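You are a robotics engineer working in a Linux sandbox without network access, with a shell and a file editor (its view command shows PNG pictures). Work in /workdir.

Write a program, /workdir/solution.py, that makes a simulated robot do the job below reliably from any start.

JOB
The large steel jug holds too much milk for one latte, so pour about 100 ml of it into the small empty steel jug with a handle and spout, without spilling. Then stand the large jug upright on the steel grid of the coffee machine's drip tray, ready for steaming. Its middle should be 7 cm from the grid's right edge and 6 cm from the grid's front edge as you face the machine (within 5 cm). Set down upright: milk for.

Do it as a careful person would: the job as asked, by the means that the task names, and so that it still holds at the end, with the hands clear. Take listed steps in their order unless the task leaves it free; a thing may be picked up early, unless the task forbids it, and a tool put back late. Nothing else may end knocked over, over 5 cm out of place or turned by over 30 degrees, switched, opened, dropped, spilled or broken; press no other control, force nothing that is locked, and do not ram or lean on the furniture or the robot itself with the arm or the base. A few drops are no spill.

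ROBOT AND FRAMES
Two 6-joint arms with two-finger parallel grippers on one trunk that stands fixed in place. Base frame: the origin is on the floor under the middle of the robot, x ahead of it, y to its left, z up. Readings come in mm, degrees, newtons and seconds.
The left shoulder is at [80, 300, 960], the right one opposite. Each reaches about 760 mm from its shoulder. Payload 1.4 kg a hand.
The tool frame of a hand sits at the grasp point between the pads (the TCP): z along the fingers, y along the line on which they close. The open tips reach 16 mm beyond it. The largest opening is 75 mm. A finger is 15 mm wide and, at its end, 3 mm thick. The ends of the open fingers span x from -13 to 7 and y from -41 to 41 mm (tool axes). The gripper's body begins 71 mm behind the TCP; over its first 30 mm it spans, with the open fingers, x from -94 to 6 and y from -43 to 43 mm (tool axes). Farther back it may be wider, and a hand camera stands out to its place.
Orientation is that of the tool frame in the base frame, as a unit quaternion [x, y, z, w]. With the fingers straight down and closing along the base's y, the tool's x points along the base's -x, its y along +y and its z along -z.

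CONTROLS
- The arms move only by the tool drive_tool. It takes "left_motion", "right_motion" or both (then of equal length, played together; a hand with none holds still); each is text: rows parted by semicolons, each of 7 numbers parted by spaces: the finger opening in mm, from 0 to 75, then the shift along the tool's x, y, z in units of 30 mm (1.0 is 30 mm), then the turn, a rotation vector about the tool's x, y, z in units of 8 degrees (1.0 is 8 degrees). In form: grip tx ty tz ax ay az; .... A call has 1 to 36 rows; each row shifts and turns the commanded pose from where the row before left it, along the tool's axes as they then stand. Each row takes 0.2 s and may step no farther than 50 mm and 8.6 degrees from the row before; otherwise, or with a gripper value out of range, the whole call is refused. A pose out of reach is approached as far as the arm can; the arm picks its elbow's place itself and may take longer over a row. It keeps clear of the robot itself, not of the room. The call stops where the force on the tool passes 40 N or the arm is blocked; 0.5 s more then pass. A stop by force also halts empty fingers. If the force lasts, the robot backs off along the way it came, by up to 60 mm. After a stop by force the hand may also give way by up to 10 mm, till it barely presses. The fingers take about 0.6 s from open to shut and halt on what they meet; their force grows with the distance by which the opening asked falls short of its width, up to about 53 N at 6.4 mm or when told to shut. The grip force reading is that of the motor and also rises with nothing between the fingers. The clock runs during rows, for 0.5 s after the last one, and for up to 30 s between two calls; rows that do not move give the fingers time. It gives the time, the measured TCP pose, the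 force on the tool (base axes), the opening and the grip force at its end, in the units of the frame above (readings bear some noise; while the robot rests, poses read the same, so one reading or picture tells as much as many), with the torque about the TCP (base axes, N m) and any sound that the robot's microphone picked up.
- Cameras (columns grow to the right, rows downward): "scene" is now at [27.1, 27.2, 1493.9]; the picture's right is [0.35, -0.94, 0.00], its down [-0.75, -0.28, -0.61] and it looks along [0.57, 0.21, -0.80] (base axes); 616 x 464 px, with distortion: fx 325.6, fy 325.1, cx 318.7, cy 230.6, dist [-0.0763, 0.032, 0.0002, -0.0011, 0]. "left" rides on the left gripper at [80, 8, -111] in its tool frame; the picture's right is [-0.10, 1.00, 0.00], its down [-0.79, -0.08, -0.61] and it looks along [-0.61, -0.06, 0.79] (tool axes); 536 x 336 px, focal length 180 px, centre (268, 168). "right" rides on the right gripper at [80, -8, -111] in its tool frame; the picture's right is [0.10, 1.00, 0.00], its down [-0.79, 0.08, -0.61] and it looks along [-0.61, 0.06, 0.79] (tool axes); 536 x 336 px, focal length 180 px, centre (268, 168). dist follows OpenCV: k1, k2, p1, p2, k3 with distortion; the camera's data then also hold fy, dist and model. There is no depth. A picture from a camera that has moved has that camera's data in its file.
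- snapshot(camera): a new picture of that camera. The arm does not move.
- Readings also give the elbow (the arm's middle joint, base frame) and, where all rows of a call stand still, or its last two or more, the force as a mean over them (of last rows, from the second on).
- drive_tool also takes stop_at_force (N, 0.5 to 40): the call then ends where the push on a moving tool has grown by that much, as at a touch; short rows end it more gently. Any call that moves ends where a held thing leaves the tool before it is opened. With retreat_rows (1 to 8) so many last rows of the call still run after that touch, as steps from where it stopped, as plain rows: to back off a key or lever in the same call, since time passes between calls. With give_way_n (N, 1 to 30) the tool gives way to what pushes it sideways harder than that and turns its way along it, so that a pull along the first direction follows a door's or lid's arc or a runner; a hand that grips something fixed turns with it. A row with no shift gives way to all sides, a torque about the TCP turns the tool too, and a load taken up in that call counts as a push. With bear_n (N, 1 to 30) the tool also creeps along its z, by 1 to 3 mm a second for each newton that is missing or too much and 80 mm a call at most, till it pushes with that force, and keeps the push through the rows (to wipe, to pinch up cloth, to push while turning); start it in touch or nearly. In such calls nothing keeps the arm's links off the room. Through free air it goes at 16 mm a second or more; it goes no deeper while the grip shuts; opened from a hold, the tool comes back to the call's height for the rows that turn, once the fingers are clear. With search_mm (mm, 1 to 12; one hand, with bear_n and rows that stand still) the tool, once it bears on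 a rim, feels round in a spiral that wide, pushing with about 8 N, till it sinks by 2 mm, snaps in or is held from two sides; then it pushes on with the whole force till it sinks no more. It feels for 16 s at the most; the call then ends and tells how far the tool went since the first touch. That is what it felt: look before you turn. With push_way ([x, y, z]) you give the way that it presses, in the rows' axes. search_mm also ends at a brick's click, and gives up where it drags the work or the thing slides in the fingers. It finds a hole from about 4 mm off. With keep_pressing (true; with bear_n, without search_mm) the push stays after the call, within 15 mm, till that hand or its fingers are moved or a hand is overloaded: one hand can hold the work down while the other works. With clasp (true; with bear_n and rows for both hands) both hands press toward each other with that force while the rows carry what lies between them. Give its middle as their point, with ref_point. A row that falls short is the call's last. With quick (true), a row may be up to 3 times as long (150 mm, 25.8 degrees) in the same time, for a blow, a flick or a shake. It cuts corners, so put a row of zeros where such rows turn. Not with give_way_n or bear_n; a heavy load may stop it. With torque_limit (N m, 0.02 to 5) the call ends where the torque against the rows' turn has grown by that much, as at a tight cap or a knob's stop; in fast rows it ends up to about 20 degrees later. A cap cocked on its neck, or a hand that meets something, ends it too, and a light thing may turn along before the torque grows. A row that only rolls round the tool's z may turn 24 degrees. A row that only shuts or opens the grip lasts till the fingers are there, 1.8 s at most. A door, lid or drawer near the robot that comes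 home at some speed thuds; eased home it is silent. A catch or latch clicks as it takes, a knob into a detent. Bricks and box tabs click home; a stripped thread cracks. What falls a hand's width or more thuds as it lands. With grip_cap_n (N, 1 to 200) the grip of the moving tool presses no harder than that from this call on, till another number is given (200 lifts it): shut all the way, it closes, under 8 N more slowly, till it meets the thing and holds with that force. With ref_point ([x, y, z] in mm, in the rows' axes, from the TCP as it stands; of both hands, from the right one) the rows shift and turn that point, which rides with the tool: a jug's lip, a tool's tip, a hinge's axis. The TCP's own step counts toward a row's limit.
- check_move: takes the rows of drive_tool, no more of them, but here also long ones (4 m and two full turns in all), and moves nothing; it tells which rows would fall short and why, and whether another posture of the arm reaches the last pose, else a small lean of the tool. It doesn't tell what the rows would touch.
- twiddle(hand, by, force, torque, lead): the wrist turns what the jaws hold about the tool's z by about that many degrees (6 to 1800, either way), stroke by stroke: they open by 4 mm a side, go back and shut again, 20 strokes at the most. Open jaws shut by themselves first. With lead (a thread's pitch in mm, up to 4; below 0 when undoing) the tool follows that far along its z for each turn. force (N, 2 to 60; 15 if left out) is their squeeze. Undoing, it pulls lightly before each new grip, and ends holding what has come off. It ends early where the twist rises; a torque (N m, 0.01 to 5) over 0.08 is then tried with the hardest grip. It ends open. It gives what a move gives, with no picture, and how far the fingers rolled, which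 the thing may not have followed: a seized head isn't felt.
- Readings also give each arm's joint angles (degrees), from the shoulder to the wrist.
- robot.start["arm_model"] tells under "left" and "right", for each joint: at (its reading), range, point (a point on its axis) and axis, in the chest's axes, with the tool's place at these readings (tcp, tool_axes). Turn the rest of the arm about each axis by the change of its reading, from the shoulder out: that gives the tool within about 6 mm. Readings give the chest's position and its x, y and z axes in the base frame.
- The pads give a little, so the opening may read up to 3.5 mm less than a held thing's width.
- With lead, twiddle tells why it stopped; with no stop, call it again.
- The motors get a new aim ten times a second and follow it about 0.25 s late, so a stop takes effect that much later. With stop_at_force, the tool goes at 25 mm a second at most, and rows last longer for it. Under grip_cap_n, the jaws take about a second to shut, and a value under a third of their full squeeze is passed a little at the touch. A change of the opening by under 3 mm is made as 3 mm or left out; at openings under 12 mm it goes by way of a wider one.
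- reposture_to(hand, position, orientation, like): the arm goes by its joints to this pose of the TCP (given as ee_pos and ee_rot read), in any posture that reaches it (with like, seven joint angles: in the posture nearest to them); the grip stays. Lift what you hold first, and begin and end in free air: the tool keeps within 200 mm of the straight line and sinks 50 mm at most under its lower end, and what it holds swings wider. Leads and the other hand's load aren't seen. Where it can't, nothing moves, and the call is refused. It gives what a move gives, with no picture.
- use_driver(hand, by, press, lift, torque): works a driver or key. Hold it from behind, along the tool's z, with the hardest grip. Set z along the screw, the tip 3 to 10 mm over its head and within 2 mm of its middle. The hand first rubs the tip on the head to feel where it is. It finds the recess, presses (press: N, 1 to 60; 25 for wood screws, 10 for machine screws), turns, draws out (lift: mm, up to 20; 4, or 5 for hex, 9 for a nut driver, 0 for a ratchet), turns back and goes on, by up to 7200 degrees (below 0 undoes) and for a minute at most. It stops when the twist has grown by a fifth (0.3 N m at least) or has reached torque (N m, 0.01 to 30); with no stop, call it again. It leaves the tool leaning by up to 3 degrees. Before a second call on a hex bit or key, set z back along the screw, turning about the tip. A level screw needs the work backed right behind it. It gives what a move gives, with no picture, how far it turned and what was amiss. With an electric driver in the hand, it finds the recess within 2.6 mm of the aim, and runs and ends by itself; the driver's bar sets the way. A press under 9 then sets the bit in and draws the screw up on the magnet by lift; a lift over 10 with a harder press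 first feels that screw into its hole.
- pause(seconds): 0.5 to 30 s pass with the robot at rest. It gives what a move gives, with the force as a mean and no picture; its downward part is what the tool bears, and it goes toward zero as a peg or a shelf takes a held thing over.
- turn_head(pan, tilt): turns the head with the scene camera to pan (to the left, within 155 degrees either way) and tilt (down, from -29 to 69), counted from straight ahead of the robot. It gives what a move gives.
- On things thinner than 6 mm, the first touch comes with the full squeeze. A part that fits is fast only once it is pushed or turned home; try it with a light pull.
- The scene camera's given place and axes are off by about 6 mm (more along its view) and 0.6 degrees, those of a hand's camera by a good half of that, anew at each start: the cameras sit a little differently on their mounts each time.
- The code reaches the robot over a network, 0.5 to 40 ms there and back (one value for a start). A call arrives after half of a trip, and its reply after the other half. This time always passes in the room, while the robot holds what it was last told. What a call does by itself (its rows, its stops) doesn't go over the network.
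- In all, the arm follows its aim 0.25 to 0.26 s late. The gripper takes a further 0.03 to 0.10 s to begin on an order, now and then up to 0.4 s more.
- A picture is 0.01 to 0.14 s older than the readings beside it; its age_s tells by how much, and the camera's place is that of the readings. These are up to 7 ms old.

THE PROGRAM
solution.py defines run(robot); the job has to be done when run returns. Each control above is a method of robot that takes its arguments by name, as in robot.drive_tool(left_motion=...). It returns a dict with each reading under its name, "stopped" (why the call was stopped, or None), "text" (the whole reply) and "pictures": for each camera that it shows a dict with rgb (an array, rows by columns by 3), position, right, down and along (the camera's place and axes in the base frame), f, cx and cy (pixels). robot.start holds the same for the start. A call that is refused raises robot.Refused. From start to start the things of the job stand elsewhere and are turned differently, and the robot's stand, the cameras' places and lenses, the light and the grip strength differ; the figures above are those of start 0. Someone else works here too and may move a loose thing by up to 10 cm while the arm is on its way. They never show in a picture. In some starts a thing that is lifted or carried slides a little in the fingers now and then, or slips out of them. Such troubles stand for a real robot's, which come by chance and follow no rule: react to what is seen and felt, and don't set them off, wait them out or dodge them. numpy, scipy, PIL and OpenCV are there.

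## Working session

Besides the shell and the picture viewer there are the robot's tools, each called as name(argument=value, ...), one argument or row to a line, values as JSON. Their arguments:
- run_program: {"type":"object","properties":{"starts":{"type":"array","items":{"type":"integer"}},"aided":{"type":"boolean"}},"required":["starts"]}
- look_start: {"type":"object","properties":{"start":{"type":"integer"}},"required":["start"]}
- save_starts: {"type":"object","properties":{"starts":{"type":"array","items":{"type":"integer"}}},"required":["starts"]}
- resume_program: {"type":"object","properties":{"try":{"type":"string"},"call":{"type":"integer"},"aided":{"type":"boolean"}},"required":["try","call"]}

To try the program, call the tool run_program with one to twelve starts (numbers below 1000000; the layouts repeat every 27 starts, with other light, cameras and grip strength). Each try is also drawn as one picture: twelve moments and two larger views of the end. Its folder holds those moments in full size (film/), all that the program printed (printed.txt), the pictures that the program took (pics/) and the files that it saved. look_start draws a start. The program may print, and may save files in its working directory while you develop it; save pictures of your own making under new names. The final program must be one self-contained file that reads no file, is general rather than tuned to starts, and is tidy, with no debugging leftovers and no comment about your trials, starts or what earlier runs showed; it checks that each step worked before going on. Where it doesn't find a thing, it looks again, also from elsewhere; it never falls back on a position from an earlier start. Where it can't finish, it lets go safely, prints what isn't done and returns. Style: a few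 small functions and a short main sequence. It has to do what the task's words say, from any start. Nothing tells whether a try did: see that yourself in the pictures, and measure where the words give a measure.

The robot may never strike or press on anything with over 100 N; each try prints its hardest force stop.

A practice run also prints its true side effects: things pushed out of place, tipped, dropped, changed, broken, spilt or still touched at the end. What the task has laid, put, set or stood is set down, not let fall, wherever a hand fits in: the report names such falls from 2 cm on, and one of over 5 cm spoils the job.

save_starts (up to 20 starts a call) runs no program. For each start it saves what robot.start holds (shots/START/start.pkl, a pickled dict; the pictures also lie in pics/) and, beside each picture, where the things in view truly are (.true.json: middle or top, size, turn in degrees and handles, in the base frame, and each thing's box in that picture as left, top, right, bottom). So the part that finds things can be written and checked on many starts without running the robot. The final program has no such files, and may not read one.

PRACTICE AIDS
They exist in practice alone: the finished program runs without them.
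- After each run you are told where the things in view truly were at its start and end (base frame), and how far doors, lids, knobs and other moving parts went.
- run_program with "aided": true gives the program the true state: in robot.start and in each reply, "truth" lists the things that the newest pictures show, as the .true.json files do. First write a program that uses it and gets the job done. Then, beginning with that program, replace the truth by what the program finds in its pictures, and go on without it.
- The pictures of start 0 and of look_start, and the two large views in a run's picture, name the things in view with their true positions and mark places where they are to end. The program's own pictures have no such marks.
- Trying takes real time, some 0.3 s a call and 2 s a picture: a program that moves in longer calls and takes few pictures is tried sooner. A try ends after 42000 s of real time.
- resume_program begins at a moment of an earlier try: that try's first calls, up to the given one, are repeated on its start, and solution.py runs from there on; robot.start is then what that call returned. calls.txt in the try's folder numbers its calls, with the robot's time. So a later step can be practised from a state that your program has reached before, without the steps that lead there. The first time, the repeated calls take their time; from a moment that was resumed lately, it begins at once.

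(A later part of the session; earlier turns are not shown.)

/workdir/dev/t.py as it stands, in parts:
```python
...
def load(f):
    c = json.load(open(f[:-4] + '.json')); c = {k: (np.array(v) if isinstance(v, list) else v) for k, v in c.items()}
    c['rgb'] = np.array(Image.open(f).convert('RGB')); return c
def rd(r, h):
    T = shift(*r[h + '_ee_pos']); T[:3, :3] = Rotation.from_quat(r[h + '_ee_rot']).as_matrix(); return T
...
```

run_program(
  starts=[125,126,127,128,129,144],
)

```text
start 125: the program ran to its end; ended at 235 s after 105 calls; force stops 0; side effects: none; picture: runs/090_start125/film.png
truly, at the start (base frame, mm): milk jug middle [597.0, 36.0, 955.0], turned -2.0 degrees; small milk jug middle [440.0, 304.0, 945.0], turned 3.0 degrees; brewing spot top [792.0, 122.0, 961.0], turned -90.0 degrees; top coffee cabinet drawer middle [555.0, 100.0, 771.0], slid to 0.0 (shut 0.0, open 475.0)
truly, at the end (base frame, mm): milk jug middle [776.0, 139.0, 1016.0], turned 116.0 degrees; small milk jug middle [440.0, 304.0, 945.0], turned 3.0 degrees
truly, parts that move: top coffee cabinet drawer slides from 0 (shut) to 475 (open) mm: 0 at the start, 0 to 0 on the way, 0 at the end; steam wand turns from 0 (shut) to 45 (open) degrees: -0 at the start, -0 to -0 on the way, -0 at the end; two-cup button slides from 0 (shut) to 2 (open) mm: -0 at the start, -0 to -0 on the way, -0 at the end; one-cup button slides from 0 (shut) to 2 (open) mm: -0 at the start, -0 to -0 on the way, -0 at the end; program button slides from 0 (shut) to 2 (open) mm: -0 at the start, -0 to -0 on the way, -0 at the end; steam dial turns from 0 (shut) to 60 (open) degrees: 0 at the start, 0 to 0 on the way, 0 at the end; dose dial turns from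 0 (shut) to 60 (open) degrees: 60 at the start, 60 to 60 on the way, 60 at the end; grind button slides from 0 (shut) to 2 (open) mm: -0 at the start, -0 to -0 on the way, -0 at the end
Poured so far: 60 ml
Poured so far: 104 ml
Done: about 104 ml are poured, and the large jug stands on the grid.

start 126: the program ran to its end; ended at 304 s after 134 calls; force stops 0; side effects: none; picture: runs/090_start126/film.png
truly, at the start (base frame, mm): milk jug middle [447.0, 44.0, 955.0], turned 136.0 degrees; small milk jug middle [515.0, 317.0, 945.0], turned 97.0 degrees; brewing spot top [792.0, 122.0, 961.0], turned -90.0 degrees; top coffee cabinet drawer middle [555.0, 100.0, 771.0], slid to 0.0 (shut 0.0, open 475.0)
truly, at the end (base frame, mm): milk jug middle [775.0, 148.0, 1016.0], turned 117.0 degrees; small milk jug middle [515.0, 317.0, 945.0], turned 97.0 degrees
truly, parts that move: top coffee cabinet drawer slides from 0 (shut) to 475 (open) mm: 0 at the start, 0 to 0 on the way, 0 at the end; steam wand turns from 0 (shut) to 45 (open) degrees: -0 at the start, -0 to -0 on the way, -0 at the end; two-cup button slides from 0 (shut) to 2 (open) mm: -0 at the start, -0 to -0 on the way, -0 at the end; one-cup button slides from 0 (shut) to 2 (open) mm: -0 at the start, -0 to -0 on the way, -0 at the end; program button slides from 0 (shut) to 2 (open) mm: -0 at the start, -0 to -0 on the way, -0 at the end; dose dial turns from 0 (shut) to 60 (open) degrees: 60 at the start, 60 to 60 on the way, 60 at the end; grind button slides from 0 (shut) to 2 (open) mm: -0 at the start, -0 to -0 on the way, -0 at the end; power button slides from 0 (shut) to 2 (open) mm: -0 at the start, -0 to -0 on the way, -0 at the end
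Looking again: something holds the right arm back
Looking again: something holds the right arm back
Poured so far: 38 ml
Poured so far: 92 ml
Done: about 92 ml are poured, and the large jug stands on the grid.

start 127: the program ran to its end; ended at 218 s after 96 calls; force stops 0; side effects: none; picture: runs/090_start127/film.png
truly, at the start (base frame, mm): milk jug middle [562.0, 80.0, 955.0], turned 95.0 degrees; small milk jug middle [390.0, 270.0, 945.0], turned -162.0 degrees; brewing spot top [792.0, 72.0, 961.0], turned -90.0 degrees; top coffee cabinet drawer middle [555.0, 50.0, 771.0], slid to 0.0 (shut 0.0, open 475.0); tumbler middle [735.0, 360.0, 946.0], turned -90.0 degrees
truly, at the end (base frame, mm): milk jug middle [780.0, 96.0, 1016.0], turned 103.0 degrees; small milk jug middle [390.0, 270.0, 945.0], turned -163.0 degrees
truly, parts that move: top coffee cabinet drawer slides from 0 (shut) to 475 (open) mm: 0 at the start, 0 to 0 on the way, 0 at the end; dose dial turns from 0 (shut) to 60 (open) degrees: 60 at the start, 60 to 60 on the way, 60 at the end; program button slides from 0 (shut) to 2 (open) mm: -0 at the start, -0 to -0 on the way, -0 at the end; steam wand turns from 0 (shut) to 45 (open) degrees: -0 at the start, -0 to -0 on the way, -0 at the end; one-cup button slides from 0 (shut) to 2 (open) mm: -0 at the start, -0 to -0 on the way, -0 at the end; grind button slides from 0 (shut) to 2 (open) mm: -0 at the start, -0 to -0 on the way, -0 at the end; two-cup button slides from 0 (shut) to 2 (open) mm: -0 at the start, -0 to -0 on the way, -0 at the end; power button slides from 0 (shut) to 2 (open) mm: -0 at the start, -0 to -0 on the way, -0 at the end
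Poured so far: 59 ml
Poured so far: 88 ml
Poured so far: 111 ml
Done: about 111 ml are poured, and the large jug stands on the grid.

start 128: the program ran to its end; ended at 301 s after 137 calls; force stops 0; side effects: none; picture: runs/090_start128/film.png
truly, at the start (base frame, mm): milk jug middle [554.0, -156.0, 955.0], turned -96.0 degrees; small milk jug middle [581.0, 183.0, 945.0], turned -154.0 degrees; brewing spot top [792.0, 72.0, 961.0], turned -90.0 degrees; top coffee cabinet drawer middle [555.0, 50.0, 771.0], slid to 0.0 (shut 0.0, open 475.0); tumbler middle [735.0, 360.0, 946.0], turned -90.0 degrees
truly, at the end (base frame, mm): milk jug middle [773.0, 99.0, 1016.0], turned 107.0 degrees; small milk jug middle [584.0, 179.0, 945.0], turned -143.0 degrees
truly, parts that move: top coffee cabinet drawer slides from 0 (shut) to 475 (open) mm: 0 at the start, 0 to 0 on the way, 0 at the end; steam wand turns from 0 (shut) to 45 (open) degrees: -0 at the start, -0 to -0 on the way, -0 at the end; two-cup button slides from 0 (shut) to 2 (open) mm: -0 at the start, -0 to -0 on the way, -0 at the end; one-cup button slides from 0 (shut) to 2 (open) mm: -0 at the start, -0 to -0 on the way, -0 at the end; steam dial turns from 0 (shut) to 60 (open) degrees: 0 at the start, 0 to 0 on the way, 0 at the end; program button slides from 0 (shut) to 2 (open) mm: -0 at the start, -0 to -0 on the way, -0 at the end; dose dial turns from 0 (shut) to 60 (open) degrees: 60 at the start, 60 to 60 on the way, 60 at the end; grind button slides from 0 (shut) to 2 (open) mm: -0 at the start, -0 to -0 on the way, -0 at the end
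Poured so far: 44 ml
Poured so far: 88 ml
Poured so far: 117 ml
Done: about 117 ml are poured, and the large jug stands on the grid.

start 129: the program ran to its end; ended at 434 s after 202 calls; force stops 0; side effects: none; picture: runs/090_start129/film.png
truly, at the start (base frame, mm): milk jug middle [480.0, -46.0, 955.0], turned -104.0 degrees; small milk jug middle [621.0, 206.0, 945.0], turned 62.0 degrees; brewing spot top [792.0, 72.0, 961.0], turned -90.0 degrees; top coffee cabinet drawer middle [555.0, 50.0, 771.0], slid to 0.0 (shut 0.0, open 475.0); tumbler middle [735.0, 360.0, 946.0], turned -90.0 degrees
truly, at the end (base frame, mm): milk jug middle [775.0, 97.0, 1016.0], turned 100.0 degrees; small milk jug middle [621.0, 206.0, 945.0], turned 62.0 degrees
truly, parts that move: top coffee cabinet drawer slides from 0 (shut) to 475 (open) mm: 0 at the start, 0 to 0 on the way, 0 at the end; steam wand turns from 0 (shut) to 45 (open) degrees: -0 at the start, -0 to -0 on the way, -0 at the end; two-cup button slides from 0 (shut) to 2 (open) mm: -0 at the start, -0 to -0 on the way, -0 at the end; one-cup button slides from 0 (shut) to 2 (open) mm: -0 at the start, -0 to -0 on the way, -0 at the end; program button slides from 0 (shut) to 2 (open) mm: -0 at the start, -0 to -0 on the way, -0 at the end; dose dial turns from 0 (shut) to 60 (open) degrees: 60 at the start, 60 to 60 on the way, 60 at the end; grind button slides from 0 (shut) to 2 (open) mm: -0 at the start, -0 to -0 on the way, -0 at the end; steam dial turns from 0 (shut) to 60 (open) degrees: 0 at the start, 0 to 0 on the way, 0 at the end
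Poured so far: 53 ml
Poured so far: 98 ml
Looking again: the jug has turned too far in the fingers
Looking again: the jug has turned too far in the fingers
Done: about 98 ml are poured, and the large jug stands on the grid.

start 144: the program ran to its end; ended at 243 s after 108 calls; force stops 0; side effects: none; picture: runs/090_start144/film.png
truly, at the start (base frame, mm): milk jug middle [525.0, -37.0, 955.0], turned -20.0 degrees; small milk jug middle [560.0, 351.0, 945.0], turned -125.0 degrees; brewing spot top [792.0, 122.0, 961.0], turned -90.0 degrees; top coffee cabinet drawer middle [555.0, 100.0, 771.0], slid to 0.0 (shut 0.0, open 475.0)
truly, at the end (base frame, mm): milk jug middle [778.0, 140.0, 1016.0], turned 117.0 degrees; small milk jug middle [560.0, 351.0, 945.0], turned -125.0 degrees
truly, parts that move: top coffee cabinet drawer slides from 0 (shut) to 475 (open) mm: 0 at the start, 0 to 0 on the way, 0 at the end; steam wand turns from 0 (shut) to 45 (open) degrees: -0 at the start, -0 to -0 on the way, -0 at the end; two-cup button slides from 0 (shut) to 2 (open) mm: -0 at the start, -0 to -0 on the way, -0 at the end; one-cup button slides from 0 (shut) to 2 (open) mm: -0 at the start, -0 to -0 on the way, -0 at the end; program button slides from 0 (shut) to 2 (open) mm: -0 at the start, -0 to -0 on the way, -0 at the end; steam dial turns from 0 (shut) to 60 (open) degrees: 0 at the start, 0 to 0 on the way, 0 at the end; dose dial turns from 0 (shut) to 60 (open) degrees: 60 at the start, 60 to 60 on the way, 60 at the end; grind button slides from 0 (shut) to 2 (open) mm: -0 at the start, -0 to -0 on the way, -0 at the end
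Poured so far: 50 ml
Poured so far: 100 ml
Done: about 100 ml are poured, and the large jug stands on the grid.
```

View /workdir/runs/090_start128/film.png

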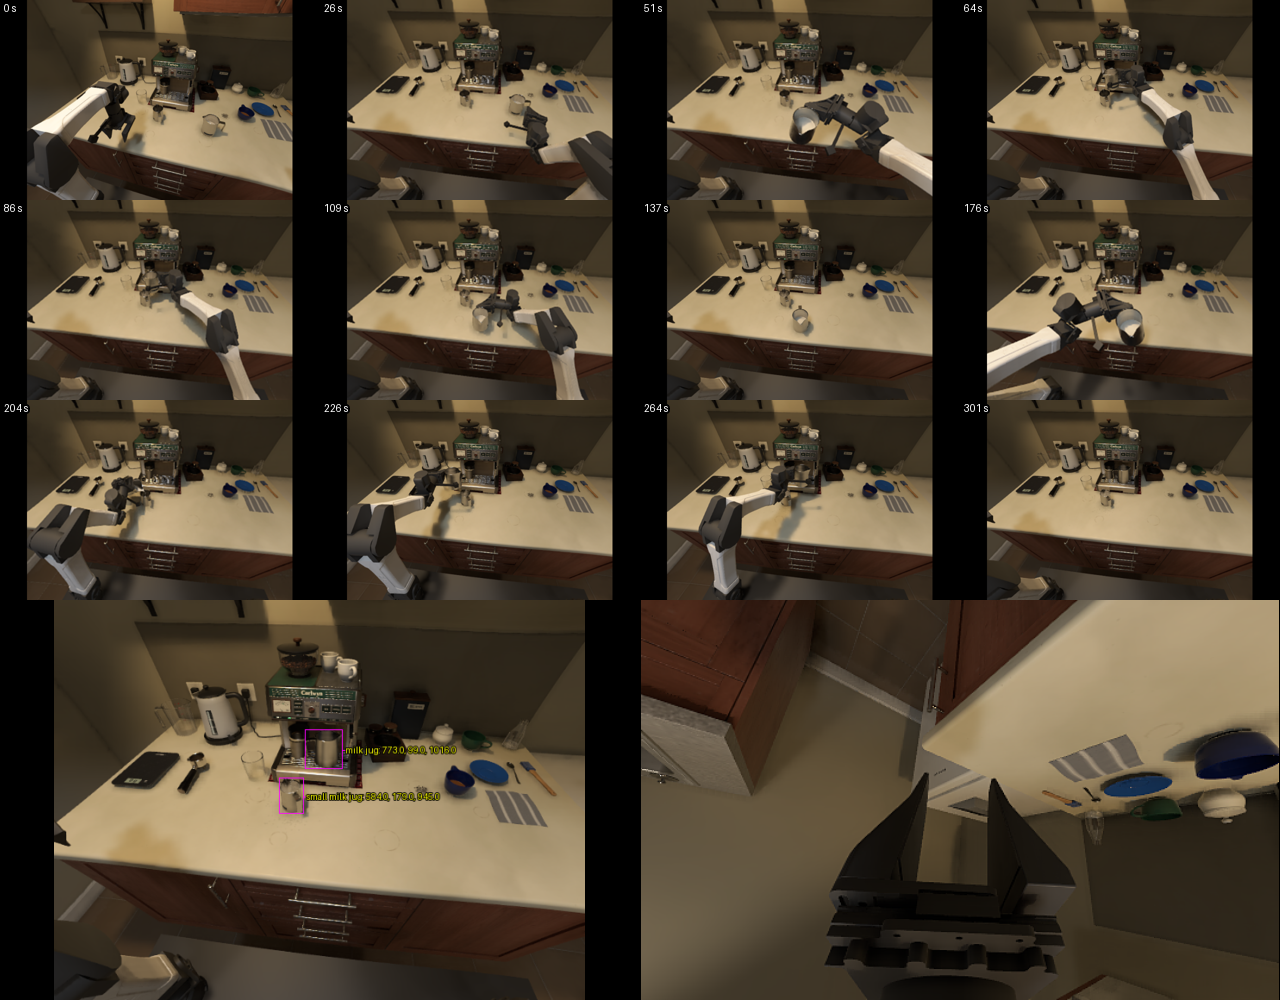

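```bash
cd /workdir/dev; cat sla.py; python sla.py ../runs/07[89]*; grep -h PEEK ../runs/07[89]*/printed.txt; ./mk.sh k.py v.py p.py m.py j.py spy.py
```

```text
from t import *
import sys
for run in sys.argv[1:]:
    L=pickle.load(open(run+'/log.pkl','rb')); o=run[8:]+':'; op=[]
    for e in L:
        c=e['call']
        if c in('<find','<pick_up'): o+=(' |P' if c=='<pick_up' else ' ')+'%.0f'%np.degrees(np.arcsin(e['tool'][0,2]))
        if c=='<milk_volume': o+='g(%.0f)'%e['out'][0]
        if c=='<tip': o+='t'
        if c=='>stand_on_grid': o+=' S'
        if c=='drive_tool':
            h=[k for k in e['kw'] if 'motion' in k][0][:-7]; g=float(e['kw'][h+'_motion'].split(';')[-1].split()[0]); w=e['r'][h+'_opening']
            if g==0 and (w>7 or w<1): o+=f' [o{w}@{e["r"]["clock"]}]'
    print(o)
078_start108: |P2 |P13 |P13 13g(221) 15 14t 14g(166) 14 16t 12g(126) S 17
078_start109: [o7.1@27.9] |P-36 |P13 [o14.5@149.8] |P13 13g(192) 19 18t 15g(101) S 17
078_start110: |P-36 |P2 |P13 18g(225) 18 19t 18g(146) 18 17t 18g(120) S 25g(217)
078_start111: |P24 |P13 19g(237) 24 26t 26g(188) |P13 14g(198) 20 20t 27g(150) S 31g(148)
078_start116: |P24 |P24 |P13 14g(217) 16 19t 19g(169) 14 16t 16g(105) S 24
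078_start121: |P24 |P24 |P13 14g(247) 12 16t 15g(195) 17 20t 19g(156) S 22 |P24 [o0.0@401.4] [o0.0@402.5] |P13 |P13 S 12 S 19 S 18
079_start112: |P13 |P13 |P13 13g(221) 12 12t 14g(179) 7 9t 11g(129) S 10g(147)
079_start113: |P24 |P13 14g(267) 13 14t 14g(219) 11 11t 12g(162) S 15g(187)
079_start114: |P24 |P13 13g(253) 17 19t 18g(184) 22 21t 20g(143) S 22
079_start115: |P24 |P24 |P13 14g(245) 14 16t 14g(198) 14 13t 14g(139) S 17
079_start119: |P24 [o21.2@90.9] |P13 13g(246) 19 15t 17g(195) 12 11t 13g(152) S 20
079_start148: |P24 |P24 |P13 15g(215) 16 16t 13g(157) 15 18t 14g(110) S 17
PEEK 0.25 120 0.181
PEEK 0.23 82 0.166
PEEK 0.3 81 0.153
PEEK 0.29 103 0.134
```

run_program(
  starts=[126,128,129],
  aided=true,
)

```text
start 126: the program ran to its end; ended at 277 s after 120 calls; force stops 0; side effects: none; picture: runs/091_start126/film.png
truly, at the start (base frame, mm): milk jug middle [447.0, 44.0, 955.0], turned 136.0 degrees; small milk jug middle [515.0, 317.0, 945.0], turned 97.0 degrees; brewing spot top [792.0, 122.0, 961.0], turned -90.0 degrees; top coffee cabinet drawer middle [555.0, 100.0, 771.0], slid to 0.0 (shut 0.0, open 475.0)
truly, at the end (base frame, mm): milk jug middle [781.0, 142.0, 1016.0], turned 119.0 degrees; small milk jug middle [515.0, 317.0, 945.0], turned 97.0 degrees
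truly, parts that move: top coffee cabinet drawer slides from 0 (shut) to 475 (open) mm: 0 at the start, 0 to 0 on the way, 0 at the end; steam wand turns from 0 (shut) to 45 (open) degrees: -0 at the start, -0 to -0 on the way, -0 at the end; two-cup button slides from 0 (shut) to 2 (open) mm: -0 at the start, -0 to -0 on the way, -0 at the end; one-cup button slides from 0 (shut) to 2 (open) mm: -0 at the start, -0 to -0 on the way, -0 at the end; program button slides from 0 (shut) to 2 (open) mm: -0 at the start, -0 to -0 on the way, -0 at the end; dose dial turns from 0 (shut) to 60 (open) degrees: 60 at the start, 60 to 60 on the way, 60 at the end; grind button slides from 0 (shut) to 2 (open) mm: -0 at the start, -0 to -0 on the way, -0 at the end; power button slides from 0 (shut) to 2 (open) mm: -0 at the start, -0 to -0 on the way, -0 at the end
Looking again: something holds the right arm back
Looking again: something holds the right arm back
Poured so far: 46 ml
Poured so far: 89 ml
Poured so far: 93 ml
Done: about 93 ml are poured, and the large jug stands on the grid.
no peek

start 128: the program ran to its end; ended at 385 s after 174 calls; force stops 0; side effects: none; picture: runs/091_start128/film.png
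truly, at the start (base frame, mm): milk jug middle [554.0, -156.0, 955.0], turned -96.0 degrees; small milk jug middle [581.0, 183.0, 945.0], turned -154.0 degrees; brewing spot top [792.0, 72.0, 961.0], turned -90.0 degrees; top coffee cabinet drawer middle [555.0, 50.0, 771.0], slid to 0.0 (shut 0.0, open 475.0); tumbler middle [735.0, 360.0, 946.0], turned -90.0 degrees
truly, at the end (base frame, mm): milk jug middle [759.0, 74.0, 1016.0], turned -125.0 degrees; small milk jug middle [581.0, 183.0, 945.0], turned -154.0 degrees; brewing spot top [792.0, 72.0, 961.0], turned -90.0 degrees
truly, parts that move: top coffee cabinet drawer slides from 0 (shut) to 475 (open) mm: 0 at the start, 0 to 0 on the way, 0 at the end; steam wand turns from 0 (shut) to 45 (open) degrees: -0 at the start, -0 to -0 on the way, -0 at the end; two-cup button slides from 0 (shut) to 2 (open) mm: -0 at the start, -0 to -0 on the way, -0 at the end; one-cup button slides from 0 (shut) to 2 (open) mm: -0 at the start, -0 to -0 on the way, -0 at the end; steam dial turns from 0 (shut) to 60 (open) degrees: 0 at the start, 0 to 0 on the way, -0 at the end; program button slides from 0 (shut) to 2 (open) mm: -0 at the start, -0 to -0 on the way, -0 at the end; dose dial turns from 0 (shut) to 60 (open) degrees: 60 at the start, 60 to 60 on the way, 60 at the end; grind button slides from 0 (shut) to 2 (open) mm: -0 at the start, -0 to -0 on the way, -0 at the end
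Looking again: something holds the right arm back
Looking again: something holds the right arm back
Looking again: something holds the right arm back
Poured so far: 46 ml
Poured so far: 96 ml
Done: about 96 ml are poured, and the large jug stands on the grid.
no peek

start 129: the program ran to its end; ended at 380 s after 175 calls; force stops 0; side effects: none; picture: runs/091_start129/film.png
truly, at the start (base frame, mm): milk jug middle [480.0, -46.0, 955.0], turned -104.0 degrees; small milk jug middle [621.0, 206.0, 945.0], turned 62.0 degrees; brewing spot top [792.0, 72.0, 961.0], turned -90.0 degrees; top coffee cabinet drawer middle [555.0, 50.0, 771.0], slid to 0.0 (shut 0.0, open 475.0); tumbler middle [735.0, 360.0, 946.0], turned -90.0 degrees
truly, at the end (base frame, mm): milk jug middle [775.0, 98.0, 1016.0], turned 101.0 degrees; small milk jug middle [621.0, 206.0, 945.0], turned 62.0 degrees
truly, parts that move: top coffee cabinet drawer slides from 0 (shut) to 475 (open) mm: 0 at the start, 0 to 0 on the way, 0 at the end; steam wand turns from 0 (shut) to 45 (open) degrees: -0 at the start, -0 to -0 on the way, -0 at the end; two-cup button slides from 0 (shut) to 2 (open) mm: -0 at the start, -0 to -0 on the way, -0 at the end; one-cup button slides from 0 (shut) to 2 (open) mm: -0 at the start, -0 to -0 on the way, -0 at the end; program button slides from 0 (shut) to 2 (open) mm: -0 at the start, -0 to -0 on the way, -0 at the end; dose dial turns from 0 (shut) to 60 (open) degrees: 60 at the start, 60 to 60 on the way, 60 at the end; grind button slides from 0 (shut) to 2 (open) mm: -0 at the start, -0 to -0 on the way, -0 at the end; steam dial turns from 0 (shut) to 60 (open) degrees: 0 at the start, 0 to 0 on the way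, -0 at the end
Poured so far: 55 ml
Poured so far: 88 ml
Poured so far: 101 ml
Looking again: the jug has turned too far in the fingers
Done: about 101 ml are poured, and the large jug stands on the grid.
no peek
```

```bash
cd /workdir/dev; for r in 126 128 129; do python lg.py 091_start$r | grep -v -E "jug_ |smal " | cut -c1-170; done; python sla.py ../runs/091*
```

```text
== 091_start126
006_s survey ['[524. 324. 945.] 95 0.0 m 0.44', '[457.  49. 955.] 134 0.0 m 0.41'] true [447.0, 44.0, 955.0] 136.0 0
plan 10.7 27 [ 487. -191.  955.] 48 0.0
   bias right [ 0.   0.2  0.2  0.6 -0.   6.3] [437.  78. 961.] 129 3.1 true [447.0, 44.0, 955.0] 136.0 0
022_s survey ['[524. 324. 945.] 95 0.0 m 0.44', '[450.  74. 955.] 118 0.0 m 0.45'] true [440.0, 69.0, 955.0] 120.0 0
plan 12.6 27 [ 487. -167.  955.] 48 0.0
   bias right [ 0.   0.1  0.1  0.5 -0.   7. ] [422.  82. 951.] 120 1.1 true [440.0, 69.0, 955.0] 120.0 0
038_s survey ['[525. 324. 945.] 95 0.0 m 0.44', '[455.  69. 955.] 99 0.0 m 0.47'] true [447.0, 64.0, 955.0] 101.0 0
plan 7.6 0 False
   bias left [0.  0.2 0.2 0.9 0.  0.1] [450.  64. 960.] 100 2.4 true [447.0, 64.0, 955.0] 101.0 0
   bias left [0.  0.3 0.3 1.  0.1 0.2] [445.  61. 959.] 98 1.4 true [447.0, 64.0, 955.0] 101.0 0
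open 97.5 2.8 true [455.0, 61.0, 956.0] 95.0 1
shut 99.0 2.8 true [455.0, 61.0, 956.0] 95.0 1
062_s bare m 0.53 d [-9. -6. -6.] [ 0. -0. -1.] [ 264.    4. 1145.] 11 0.7 true [260.0, -1.0, 1149.0] 12.0 3
062_s MILK 245 0.107
068_s bare m 0.44 d [ 6. 11.  1.] [0. 0. 4.] [ 565.  387. 1074.] 64 0.3 true [559.0, 377.0, 1074.0] 63.0 3
070_s bare m 0.47 d [8. 6. 1.] [-0.  0.  0.] [ 577.  396. 1055.] 61 41.9 true [566.0, 385.0, 1059.0] 59.0 44
tip [ 42.1  56.9 189.8] reached 57.1
082_s bare m 0.50 d [-13. -16.  -3.] [-0.  0. -2.] [ 260.   -6. 1147.] 9 1.1 true [258.0, -10.0, 1147.0] 10.0 2
082_s MILK 198 0.136
088_s bare m 0.43 d [ 6. 10.  1.] [-0. -0. -2.] [ 566.  384. 1074.] 58 0.5 true [560.0, 377.0, 1074.0] 61.0 2
090_s bare m 0.48 d [9. 7. 1.] [-0.  0.  4.] [ 578.  396. 1053.] 65 45.7 true [566.0, 385.0, 1058.0] 64.0 48
tip [ 46.1  62.  144.8] reached 61.8
101_s bare m 0.50 d [-14. -16.  -3.] [ 0.  0. -2.] [ 258.   -7. 1148.] 10 0.7 true [256.0, -10.0, 1148.0] 10.0 3
101_s MILK 156 0.126
106_s bare m 0.43 d [ 5. 11.  1.] [-0.  0.  3.] [ 565.  386. 1077.] 63 0.1 true [559.0, 377.0, 1077.0] 61.0 3
108_s bare m 0.45 d [9. 5. 1.] [ 0. -0. -3.] [ 580.  393. 1051.] 55 49.7 true [569.0, 383.0, 1056.0] 57.0 52
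tip [ 50.   62.9 144.8] reached 62.9
118_s bare m 0.49 d [-15. -15.  -2.] [ 0. -0. -3.] [ 256.   -5. 1151.] 9 0.7 true [255.0, -8.0, 1150.0] 12.0 3
118_s MILK 152 0.111
>stand_on_grid
123_s bare m 0.42 d [14. 10.  3.] [ 0.  0. -1.] [ 659.  161. 1097.] 95 0.2 true [646.0, 153.0, 1096.0] 100.0 2
>set_down
open 256.4 11.7 true [781.0, 139.0, 1016.0] 113.0 0
open 262.3 41.6 true [781.0, 142.0, 1016.0] 119.0 0
open 264.1 41.6 true [781.0, 142.0, 1016.0] 119.0 0
shut 265.8 0.0 true [781.0, 142.0, 1016.0] 119.0 0
open 266.9 42.1 true [781.0, 142.0, 1016.0] 119.0 0
== 091_start128
006_s survey ['[589. 185. 945.] -152 0.0 m 0.38', '[ 558. -162.  955.] -98 0.0 m 0.44'] true [554.0, -156.0, 955.0] -96.0 0
plan 12.9 36 False
   bias right [ 0.  -0.1 -0.1 -3.   0.   1.9] [ 566. -151.  956.] -95 0.8 true [554.0, -156.0, 955.0] -96.0 0
   bias right [ 0.  -0.  -0.  -3.4  0.   2.1] [ 564. -149.  955.] -94 1.0 true [554.0, -156.0, 955.0] -96.0 0
open 40.0 18.6 true [565.0, -151.0, 955.0] -90.0 0
shut 41.5 2.8 true [566.0, -151.0, 955.0] -90.0 0
035_s bare m 0.49 d [-8. 14. -0.] [-0.  0.  1.] [ 265.   21. 1155.] -11 1.1 true [267.0, 21.0, 1153.0] -11.0 1
035_s MILK 246 0.176
049_s survey ['[589. 185. 945.] -152 0.0 m 0.37'] true [268.0, -574.0, 1096.0] -132.0 8
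055_s bare m 0.48 d [ 1. -1. -0.] [ 0. -0. -1.] [ 274.    5. 1152.] -13 1.2 true [276.0, 7.0, 1150.0] -13.0 2
055_s MILK 244 0.212
070_s survey ['[589. 185. 945.] -152 0.0 m 0.37'] true [268.0, -571.0, 1096.0] -132.0 8
076_s bare m 0.48 d [-0. -0.  0.] [-0.  0. -0.] [ 274.    7. 1152.] -12 1.2 true [275.0, 9.0, 1150.0] -11.0 2
076_s MILK 241 0.216
090_s survey ['[589. 185. 945.] -152 0.0 m 0.37'] true [267.0, -573.0, 1096.0] -132.0 8
096_s bare m 0.48 d [-1.  2. -0.] [ 0. -0. -0.] [ 272.    8. 1151.] -12 1.2 true [274.0, 8.0, 1150.0] -11.0 2
096_s MILK 256 0.150
104_s bare m 0.37 d [10. -4. -0.] [ 0. -0.  0.] [ 649.  133. 1067.] -48 1.1 true [651.0, 137.0, 1055.0] -47.0 2
109_s bare m 0.41 d [ 2. -1. -1.] [ 0.  0. -1.] [ 658.  123. 1056.] -49 41.2 true [654.0, 124.0, 1051.0] -46.0 41
tip [ 41.1  55.9 200.8] reached 56.0
120_s bare m 0.47 d [-12.   4.   1.] [-0. -0.  0.] [ 261.   11. 1155.] -12 1.3 true [264.0, 12.0, 1153.0] -10.0 1
120_s MILK 210 0.166
128_s bare m 0.35 d [ 9. -5. -0.] [-0. -0.  2.] [ 648.  131. 1067.] -46 0.6 true [650.0, 139.0, 1056.0] -47.0 2
130_s bare m 0.41 d [ 4. -1. -1.] [0. 0. 2.] [ 660.  126. 1049.] -44 44.8 true [656.0, 128.0, 1045.0] -47.0 44
tip [ 45.1  60.9 155.8] reached 61.0
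140_s bare m 0.48 d [-15.   8.   1.] [ 0. -0.  0.] [ 259.   17. 1155.] 0 1.3 true [262.0, 17.0, 1153.0] -3.0 2
140_s MILK 160 0.131
>stand_aside
>set_down
open 278.2 11.8 true [486.0, 293.0, 955.0] -51.0 0
open 283.9 41.9 true [484.0, 294.0, 955.0] -56.0 0
open 285.7 41.9 true [484.0, 294.0, 955.0] -57.0 0
shut 287.4 0.0 true [484.0, 294.0, 955.0] -57.0 0
open 288.3 41.9 true [484.0, 294.0, 955.0] -57.0 0
162_s survey ['[588. 188. 945.] -172 0.0 m 0.34', '[493. 301. 955.] -59 0.0 m 0.43'] true [484.0, 294.0, 955.0] -57.0 0
plan 9.4 12 False
   bias left [ 0.   0.   0.  -1.6  0.  -0.5] [486. 290. 957.] -56 1.7 true [484.0, 294.0, 955.0] -57.0 0
   bias left [ 0.   0.1  0.1 -1.5  0.  -0.7] [482. 289. 957.] -56 0.8 true [484.0, 294.0, 955.0] -57.0 0
open 328.7 13.6 true [489.0, 299.0, 955.0] -52.0 0
shut 330.2 2.8 true [492.0, 297.0, 955.0] -52.0 0
>stand_on_grid
184_s bare m 0.39 d [  3. -18.  -1.] [ 0. -0.  3.] [ 641.   52. 1089.] -70 0.4 true [625.0, 58.0, 1088.0] -73.0 1
>set_down
open 363.7 11.8 true [760.0, 74.0, 1016.0] -124.0 0
open 369.5 41.9 true [759.0, 74.0, 1016.0] -125.0 0
open 371.2 41.9 true [759.0, 74.0, 1016.0] -125.0 0
shut 372.9 0.0 true [759.0, 74.0, 1016.0] -125.0 0
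open 374.4 42.2 true [759.0, 74.0, 1016.0] -125.0 0
== 091_start129
006_s survey ['[635. 206. 945.] 58 0.0 m 0.38', '[488. -51. 955.] -104 0.0 m 0.44'] true [480.0, -46.0, 955.0] -104.0 0
plan 16.6 37 [430.  19. 955.] 0 0.0
   bias right [ 0.   0.1  0.1 -0.3  0.  -0.9] [481. -44. 957.] -102 1.5 true [480.0, -46.0, 955.0] -104.0 0
   bias right [ 0.   0.1  0.1 -0.7  0.1 -0.8] [479. -43. 957.] -101 2.0 true [480.0, -46.0, 955.0] -104.0 0
shut 34.9 2.7 true [481.0, -46.0, 956.0] -104.0 1
>set_down
open 54.2 11.8 true [426.0, 32.0, 955.0] -2.0 0
open 60.0 41.6 true [425.0, 31.0, 955.0] -3.0 0
open 61.7 41.6 true [425.0, 31.0, 955.0] -3.0 0
shut 63.7 0.0 true [425.0, 31.0, 955.0] -3.0 0
open 65.0 42.2 true [425.0, 31.0, 955.0] -3.0 0
042_s survey ['[635. 206. 945.] 58 0.0 m 0.38', '[431.  28. 955.] -2 0.0 m 0.43'] true [425.0, 31.0, 955.0] -3.0 0
plan 12.3 0 False
   bias left [ 0.   0.1  0.1 -1.2  0.  -4.3] [435.  26. 958.] -4 0.4 true [425.0, 31.0, 955.0] -3.0 0
   bias left [ 0.   0.2  0.1 -1.2  0.  -4.8] [435.  35. 957.] -4 0.6 true [425.0, 31.0, 955.0] -3.0 0
open 106.5 2.7 true [429.0, 16.0, 955.0] -9.0 0
shut 108.1 2.7 true [429.0, 16.0, 955.0] -9.0 0
069_s bare m 0.54 d [-2. -2. -3.] [-0. -0. -0.] [ 272.    8. 1149.] 12 0.8 true [269.0, 10.0, 1151.0] 11.0 1
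069_s MILK 259 0.118
075_s bare m 0.39 d [15.  7.  1.] [ 0.  0. -2.] [ 652.  271. 1072.] 82 0.5 true [635.0, 270.0, 1071.0] 83.0 1
078_s bare m 0.34 d [ 2. -3.  1.] [ 0.  0. -1.] [ 642.  284. 1068.] 83 40.7 true [623.0, 288.0, 1071.0] 86.0 41
tip [ 40.6  55.6 204.5] reached 55.6
089_s bare m 0.50 d [-19.  -7.  -2.] [-0. -0.  3.] [ 255.    2. 1148.] 3 0.9 true [252.0, 4.0, 1150.0] 2.0 0
089_s MILK 205 0.153
096_s bare m 0.39 d [13.  4.  2.] [ 0.  0. -2.] [ 651.  272. 1076.] 82 0.3 true [635.0, 271.0, 1075.0] 83.0 1
098_s bare m 0.38 d [14. 12.  2.] [-0. -0. -2.] [ 654.  296. 1068.] 81 45.4 true [625.0, 290.0, 1070.0] 86.0 46
tip [ 45.6  59.7 159.5] reached 59.8
110_s bare m 0.46 d [-31. -19.  -3.] [0. 0. 2.] [ 245.  -10. 1147.] 2 0.9 true [242.0, -8.0, 1149.0] 3.0 1
110_s MILK 172 0.144
116_s bare m 0.37 d [17.  5.  2.] [ 0. -0. -2.] [ 654.  272. 1075.] 82 0.4 true [637.0, 272.0, 1074.0] 85.0 1
119_s bare m 0.42 d [13.  9.  1.] [ 0.  0. -1.] [ 652.  295. 1057.] 83 48.6 true [622.0, 292.0, 1060.0] 89.0 49
tip [ 48.5  60.9 159.5] reached 61.0
129_s bare m 0.47 d [-33. -15.  -1.] [-0.  0.  4.] [ 242.   -5. 1150.] 3 0.8 true [241.0, -4.0, 1151.0] 4.0 1
129_s MILK 159 0.129
>stand_on_grid
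134_s bare m 0.42 d [13. -0.  3.] [-0. -0. -3.] [ 653.   88. 1093.] 82 0.3 true [641.0, 94.0, 1090.0] 85.0 1
139_s survey ['[631. 203. 945.] 56 0.0 m 0.35'] true [277.0, 570.0, 1105.0] 132.0 10
>stand_aside
>set_down
open 277.5 11.8 true [471.0, 189.0, 955.0] 39.0 0
open 283.4 41.8 true [470.0, 189.0, 955.0] 40.0 0
open 284.9 41.8 true [470.0, 189.0, 955.0] 40.0 0
shut 286.6 0.0 true [470.0, 189.0, 955.0] 40.0 0
open 287.7 42.2 true [470.0, 189.0, 955.0] 40.0 0
162_s survey ['[635. 204. 945.] 55 0.0 m 0.31', '[479. 189. 955.] 38 0.0 m 0.40'] true [470.0, 189.0, 955.0] 40.0 0
plan 9.8 0 False
   bias left [ 0.   0.3  0.2 -2.   0.  -4.4] [482. 191. 957.] 40 1.8 true [470.0, 189.0, 955.0] 40.0 0
   bias left [ 0.   0.3  0.2 -2.1 -0.  -4.4] [478. 194. 957.] 41 0.8 true [470.0, 189.0, 955.0] 40.0 0
open 328.0 12.8 true [480.0, 179.0, 955.0] 38.0 0
shut 329.5 2.7 true [483.0, 180.0, 955.0] 38.0 0
>stand_on_grid
184_s bare m 0.39 d [ 1. -3.  2.] [-0.  0. -0.] [ 639.   87. 1090.] 83 0.6 true [630.0, 95.0, 1086.0] 84.0 2
>set_down
open 359.5 11.8 true [777.0, 95.0, 1016.0] 96.0 0
open 365.3 41.6 true [775.0, 98.0, 1016.0] 101.0 0
open 367.0 41.6 true [775.0, 98.0, 1016.0] 101.0 0
shut 368.8 0.0 true [775.0, 98.0, 1016.0] 101.0 0
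open 369.7 42.2 true [775.0, 98.0, 1016.0] 101.0 0
091_start126: |P13 14g(245) 11 10t 12g(198) 14 10t 12g(156) 10 12t 15g(152) S 17 [o0.0@265.8]
091_start128: [o18.6@40.0] |P13 14g(246) 13g(244) 13g(241) 13g(256) 13 12t 12g(210) 14 16t 16g(160) [o0.0@287.4] [o13.6@328.7] |P13 S 16 [o0.0@372.9]
091_start129: |P2 [o0.0@63.7] |P13 13g(259) 15 16t 13g(205) 15 17t 15g(172) 17 18t 14g(159) S 17 [o0.0@286.6] [o12.8@328.0] |P13 S 13 [o0.0@368.8]
```

```bash
cd /workdir/dev; cat > sq2.py <<'E'
from t import *
import sys
L=pickle.load(open('../runs/'+sys.argv[1]+'/log.pkl','rb')); n=0; a,b=int(sys.argv[2]),int(sys.argv[3])
for e in L:
    if 'r' not in e:
        if a<=n<=b and e['call'] in('>tip','>pick_up','>set_down'): print(e['call'])
        continue
    n+=1
    if not a<=n<=b: continue
    r=e['r']; t=[(list(map(int,t['centre'])),int(t['yaw']),t['tilt']) for t in r.get('truth',[]) if 'milk jug' in t['name']]
    if e['call']=='drive_tool':
        h=[k for k in e['kw'] if 'motion' in k][0][:-7]; rows=e['kw'][h+'_motion'].split(';'); T=rd(r,h); q=r[h+'_joint angles']
        print(n,r['clock'],h[0],len(rows),np.round(r[h+'_ee_pos']),np.round(q[:2]+q[3:]),'F',np.round(r[h+'_contact_force']),r['stopped'] or '',[(k,r[k]) for k in r if 'reach' in k or 'sound' in k] or '',*t)
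    else: print(n,e['call'],e['kw'])
E
python sq2.py 091_start126 6 26; python sq2.py 091_start128 26 42;  python sq2.py 091_start128 78 100; ls ../runs/091_start126/pics | grep png | head -12
```

```text
6 21.0 r 36 [ 415.   19. 1079.] [ 36.   2. 136. -49.  57. -90.] F [ 0.  1. -0.]   ([447, 44, 955], 136, 0) ([515, 317, 945], 97, 0)
7 21.7 r 1 [ 415.   20. 1079.] [ 36.   2. 136. -49.  57. -90.] F [-0.  0.  2.]   ([447, 44, 955], 136, 0) ([515, 317, 945], 97, 0)
8 snapshot {'camera': 'right'}
9 25.6 r 8 [ 382.   55. 1071.] [  49.   12.  141.  -72.   79. -100.] F [ 1. -3.  7.]   ([440, 69, 955], 120, 0) ([515, 317, 945], 97, 0)
10 26.5 r 2 [ 380.   56. 1070.] [ 49.  12. 142. -74.  78. -99.] F [ 1. -2.  9.]   ([440, 69, 955], 120, 0) ([515, 317, 945], 97, 0)
11 27.4 r 2 [ 377.   57. 1068.] [ 49.  13. 142. -75.  78. -99.] F [ 2. -2. 10.]   ([439, 70, 956], 120, 2) ([515, 317, 945], 97, 0)
12 28.4 r 2 [ 376.   58. 1068.] [ 49.  13. 142. -76.  78. -99.] F [ 1. -3. 11.]   ([438, 70, 956], 120, 2) ([515, 317, 945], 97, 0)
13 30.5 r 8 [ 415.   17. 1089.] [ 35.   2. 136. -49.  57. -96.] F [-1.  1. -4.]   ([440, 69, 955], 120, 0) ([515, 317, 945], 97, 0)
14 38.3 r 36 [ 221. -539. 1134.] [-55. -11.  83.  72.  90.  -6.] F [ 0.  1. -2.]   ([440, 69, 955], 120, 0) ([515, 317, 945], 97, 0)
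15 39.0 r 1 [ 221. -539. 1134.] [-55. -11.  83.  72.  90.  -6.] F [ 0.  1. -2.]   ([440, 69, 955], 120, 0) ([515, 317, 945], 97, 0)
16 turn_head {'pan': 5, 'tilt': 45}
17 pause {'seconds': 0.5}
18 snapshot {'camera': 'scene'}
>pick_up
19 52.1 r 36 [ 402.   56. 1088.] [ 51.   5. 133. -50.  89. -96.] F [ 2. -1.  3.]   ([440, 69, 955], 120, 0) ([515, 317, 945], 97, 0)
20 52.9 r 1 [ 403.   56. 1088.] [ 51.   5. 133. -50.  89. -96.] F [ 0. -1.  2.]   ([440, 69, 955], 120, 0) ([515, 317, 945], 97, 0)
21 snapshot {'camera': 'right'}
22 56.7 r 9 [ 359.   62. 1070.] [  58.   19.  142.  -87.   96. -100.] F [ 1. -1. 10.]   ([431, 72, 959], 114, 9) ([515, 317, 945], 97, 0)
23 57.7 r 2 [ 352.   68. 1067.] [  58.   19.  142.  -88.   94. -100.] F [-1. -2. 11.]   ([427, 76, 960], 114, 14) ([515, 317, 945], 97, 0)
24 58.6 r 2 [ 349.   70. 1065.] [ 59.  20. 142. -89.  94. -99.] F [-3. -4. 12.]   ([426, 77, 961], 112, 16) ([515, 317, 945], 97, 0)
25 59.5 r 2 [ 350.   70. 1064.] [ 59.  21. 142. -90.  94. -99.] F [-3. -3. 11.]   ([426, 77, 961], 112, 16) ([515, 317, 945], 97, 0)
26 61.7 r 8 [ 403.   56. 1088.] [ 51.   5. 133. -49.  89. -97.] F [-2. -0. -4.]   ([447, 64, 955], 101, 0) ([515, 317, 945], 97, 0)
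26 55.1 r 6 [ 322.   16. 1188.] [ 32. -16. 122. -14.  57.  89.] F [-2. -0. -7.]   ([267, 21, 1153], -11, 1) ([581, 183, 945], -154, 0)
27 pause {'seconds': 1.0}
28 snapshot {'camera': 'scene'}
>tip
29 58.5 r 5 [ 325.   20. 1186.] [ 33. -13. 131. -35.  59.  95.] F [ 1.  0. -2.]   ([271, 29, 1150], -12, 9) ([581, 183, 945], -154, 0)
30 65.1 r 30 [ 691.  109. 1098.] [ 30.  64.  39. -18.  93.  88.] F [-11.  -5.  -5.]   ([652, 141, 1060], -49, 8) ([581, 183, 945], -154, 0)
31 66.8 r 6 [ 689.  108. 1090.] [30. 65. 30.  1. 93. 89.] F [-4. -2. -5.]   ([649, 139, 1050], -49, 3) ([581, 183, 945], -154, 0)
32 67.7 r 2 [ 688.  109. 1086.] [30. 65. 30.  2. 92. 88.] F [-3. -1. -4.]   ([648, 139, 1047], -49, 4) ([581, 183, 945], -154, 0)
33 68.6 r 2 [ 689.  109. 1084.] [30. 65. 30.  1. 93. 88.] F [ 4.  2. -2.]   ([649, 139, 1045], -49, 4) ([581, 183, 945], -154, 0)
34 69.5 r 2 [ 690.  109. 1084.] [30. 65. 30.  1. 93. 88.] F [-7. -3. -4.]   ([649, 139, 1045], -49, 4) ([581, 183, 945], -154, 0)
35 71.5 r 7 [ 689.  110. 1087.] [ 30.  64.  42. -22.  93.  88.] F [ 2. -0. -2.]   ([652, 140, 1052], -49, 8) ([581, 183, 945], -154, 0)
36 79.2 r 36 [ 258. -601. 1131.] [-70. -30. 152. -37.  75.  90.] F [ 2. -3. -3.]   ([268, -574, 1096], -132, 8) ([581, 183, 945], -154, 0)
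37 turn_head {'pan': 5, 'tilt': 45}
38 pause {'seconds': 0.5}
39 snapshot {'camera': 'scene'}
40 83.2 r 1 [ 258. -601. 1131.] [-70. -30. 152. -37.  75.  90.] F [ 2. -3. -3.]   ([268, -574, 1096], -132, 8) ([581, 183, 945], -154, 0)
41 90.2 r 32 [ 332.    5. 1187.] [ 30. -14. 132. -36.  57.  96.] F [ 3.  0. -3.]   ([278, 16, 1152], -13, 10) ([581, 183, 945], -154, 0)
42 91.9 r 6 [ 331.    1. 1184.] [ 29. -16. 124. -14.  55.  89.] F [-0.  1. -7.]   ([276, 7, 1150], -13, 2) ([581, 183, 945], -154, 0)
78 snapshot {'camera': 'scene'}
>tip
79 170.0 r 5 [ 333.    6. 1186.] [ 30. -13. 131. -36.  56.  96.] F [ 0. -1. -2.]   ([279, 16, 1151], -12, 9) ([581, 183, 945], -154, 0)
80 176.5 r 30 [ 686.  117. 1104.] [ 31.  65.  37. -18.  91.  88.] F [-3. -2. -5.]   ([648, 148, 1065], -47, 8) ([581, 183, 945], -154, 0)
81 178.2 r 6 [ 685.  116. 1085.] [31. 66. 29.  1. 91. 89.] F [ 7.  5. -4.]   ([645, 146, 1045], -47, 3) ([581, 183, 945], -154, 0)
82 179.1 r 2 [ 692.  105. 1085.] [29. 66. 29.  1. 90. 88.] F [ 6.  4. -4.]   ([652, 135, 1044], -47, 3) ([581, 183, 945], -154, 0)
83 180.0 r 2 [ 688.  108. 1089.] [30. 66. 28.  3. 91. 88.] F [ 6.  3. -4.]   ([651, 135, 1048], -48, 4) ([581, 183, 945], -154, 0)
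84 181.0 r 2 [ 687.  110. 1097.] [30. 66. 27.  2. 91. 88.] F [13.  7. -2.]   ([651, 137, 1055], -47, 2) ([581, 183, 945], -154, 0)
85 snapshot {'camera': 'scene'}
86 185.9 r 20 [ 672.  128. 1113.] [ 32.  62.  34. -13.  90.  48.] F [ 7.  4. -5.]   ([658, 126, 1059], -47, 41) ([581, 183, 945], -154, 0)
87 186.8 r 2 [ 671.  126. 1115.] [ 32.  61.  36. -14.  90.  47.] F [ 7.  5. -4.]   ([656, 124, 1062], -47, 41) ([581, 183, 945], -154, 0)
88 187.7 r 2 [ 670.  126. 1112.] [ 32.  61.  37. -14.  90.  48.] F [ 1.  1. -4.]   ([655, 124, 1060], -47, 41) ([581, 183, 945], -154, 0)
89 188.6 r 2 [ 671.  126. 1103.] [ 32.  61.  38. -14.  90.  48.] F [-2. -1. -5.]   ([654, 124, 1051], -46, 41) ([581, 183, 945], -154, 0)
90 snapshot {'camera': 'scene'}
91 191.1 r 8 [ 669.  127. 1075.] [ 32.  60.  45. -20.  90.  48.] F [11.  7. -4.]   ([650, 124, 1025], -45, 41) ([581, 183, 945], -154, 0)
92 195.7 r 20 [ 657.  144. 1076.] [ 35.  60.  44. -20.  89.  33.] F [ 0. -0. -6.]   ([646, 129, 1028], -42, 55) ([581, 183, 945], -154, 0)
93 198.8 r 13 [ 657.  144. 1077.] [ 35.  60.  44. -20.  89.  32.] F [ 3.  1. -7.]   ([646, 128, 1029], -42, 56) ([581, 183, 945], -154, 0)
94 203.7 r 22 [ 682.  116. 1097.] [30. 64. 31. -1. 91. 88.] F [ 6.  3. -4.]   ([642, 143, 1056], -47, 2) ([581, 183, 945], -154, 0)
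95 205.4 r 6 [ 679.  123. 1094.] [ 31.  63.  42. -20.  92.  89.] F [ 9.  4. -2.]   ([640, 151, 1058], -47, 8) ([581, 183, 945], -154, 0)
96 211.8 r 29 [ 322.   11. 1187.] [ 31. -14. 131. -35.  56.  96.] F [ 2.  1. -2.]   ([269, 20, 1151], -10, 9) ([581, 183, 945], -154, 0)
97 213.5 r 6 [ 320.    8. 1187.] [ 31. -16. 124. -14.  54.  89.] F [-1.  0. -7.]   ([264, 12, 1153], -10, 1) ([581, 183, 945], -154, 0)
98 pause {'seconds': 1.0}
99 snapshot {'camera': 'scene'}
>tip
100 216.9 r 5 [ 323.   12. 1186.] [ 31. -14. 132. -36.  56.  96.] F [ 1. -0. -2.]   ([269, 21, 1151], -11, 10) ([581, 183, 945], -154, 0)
000_left.png
000_right.png
000_scene.png
006_scene.png
010_right.png
022_scene.png
026_right.png
038_scene.png
042_left.png
044_left.png
062_scene.png
068_scene.png
```

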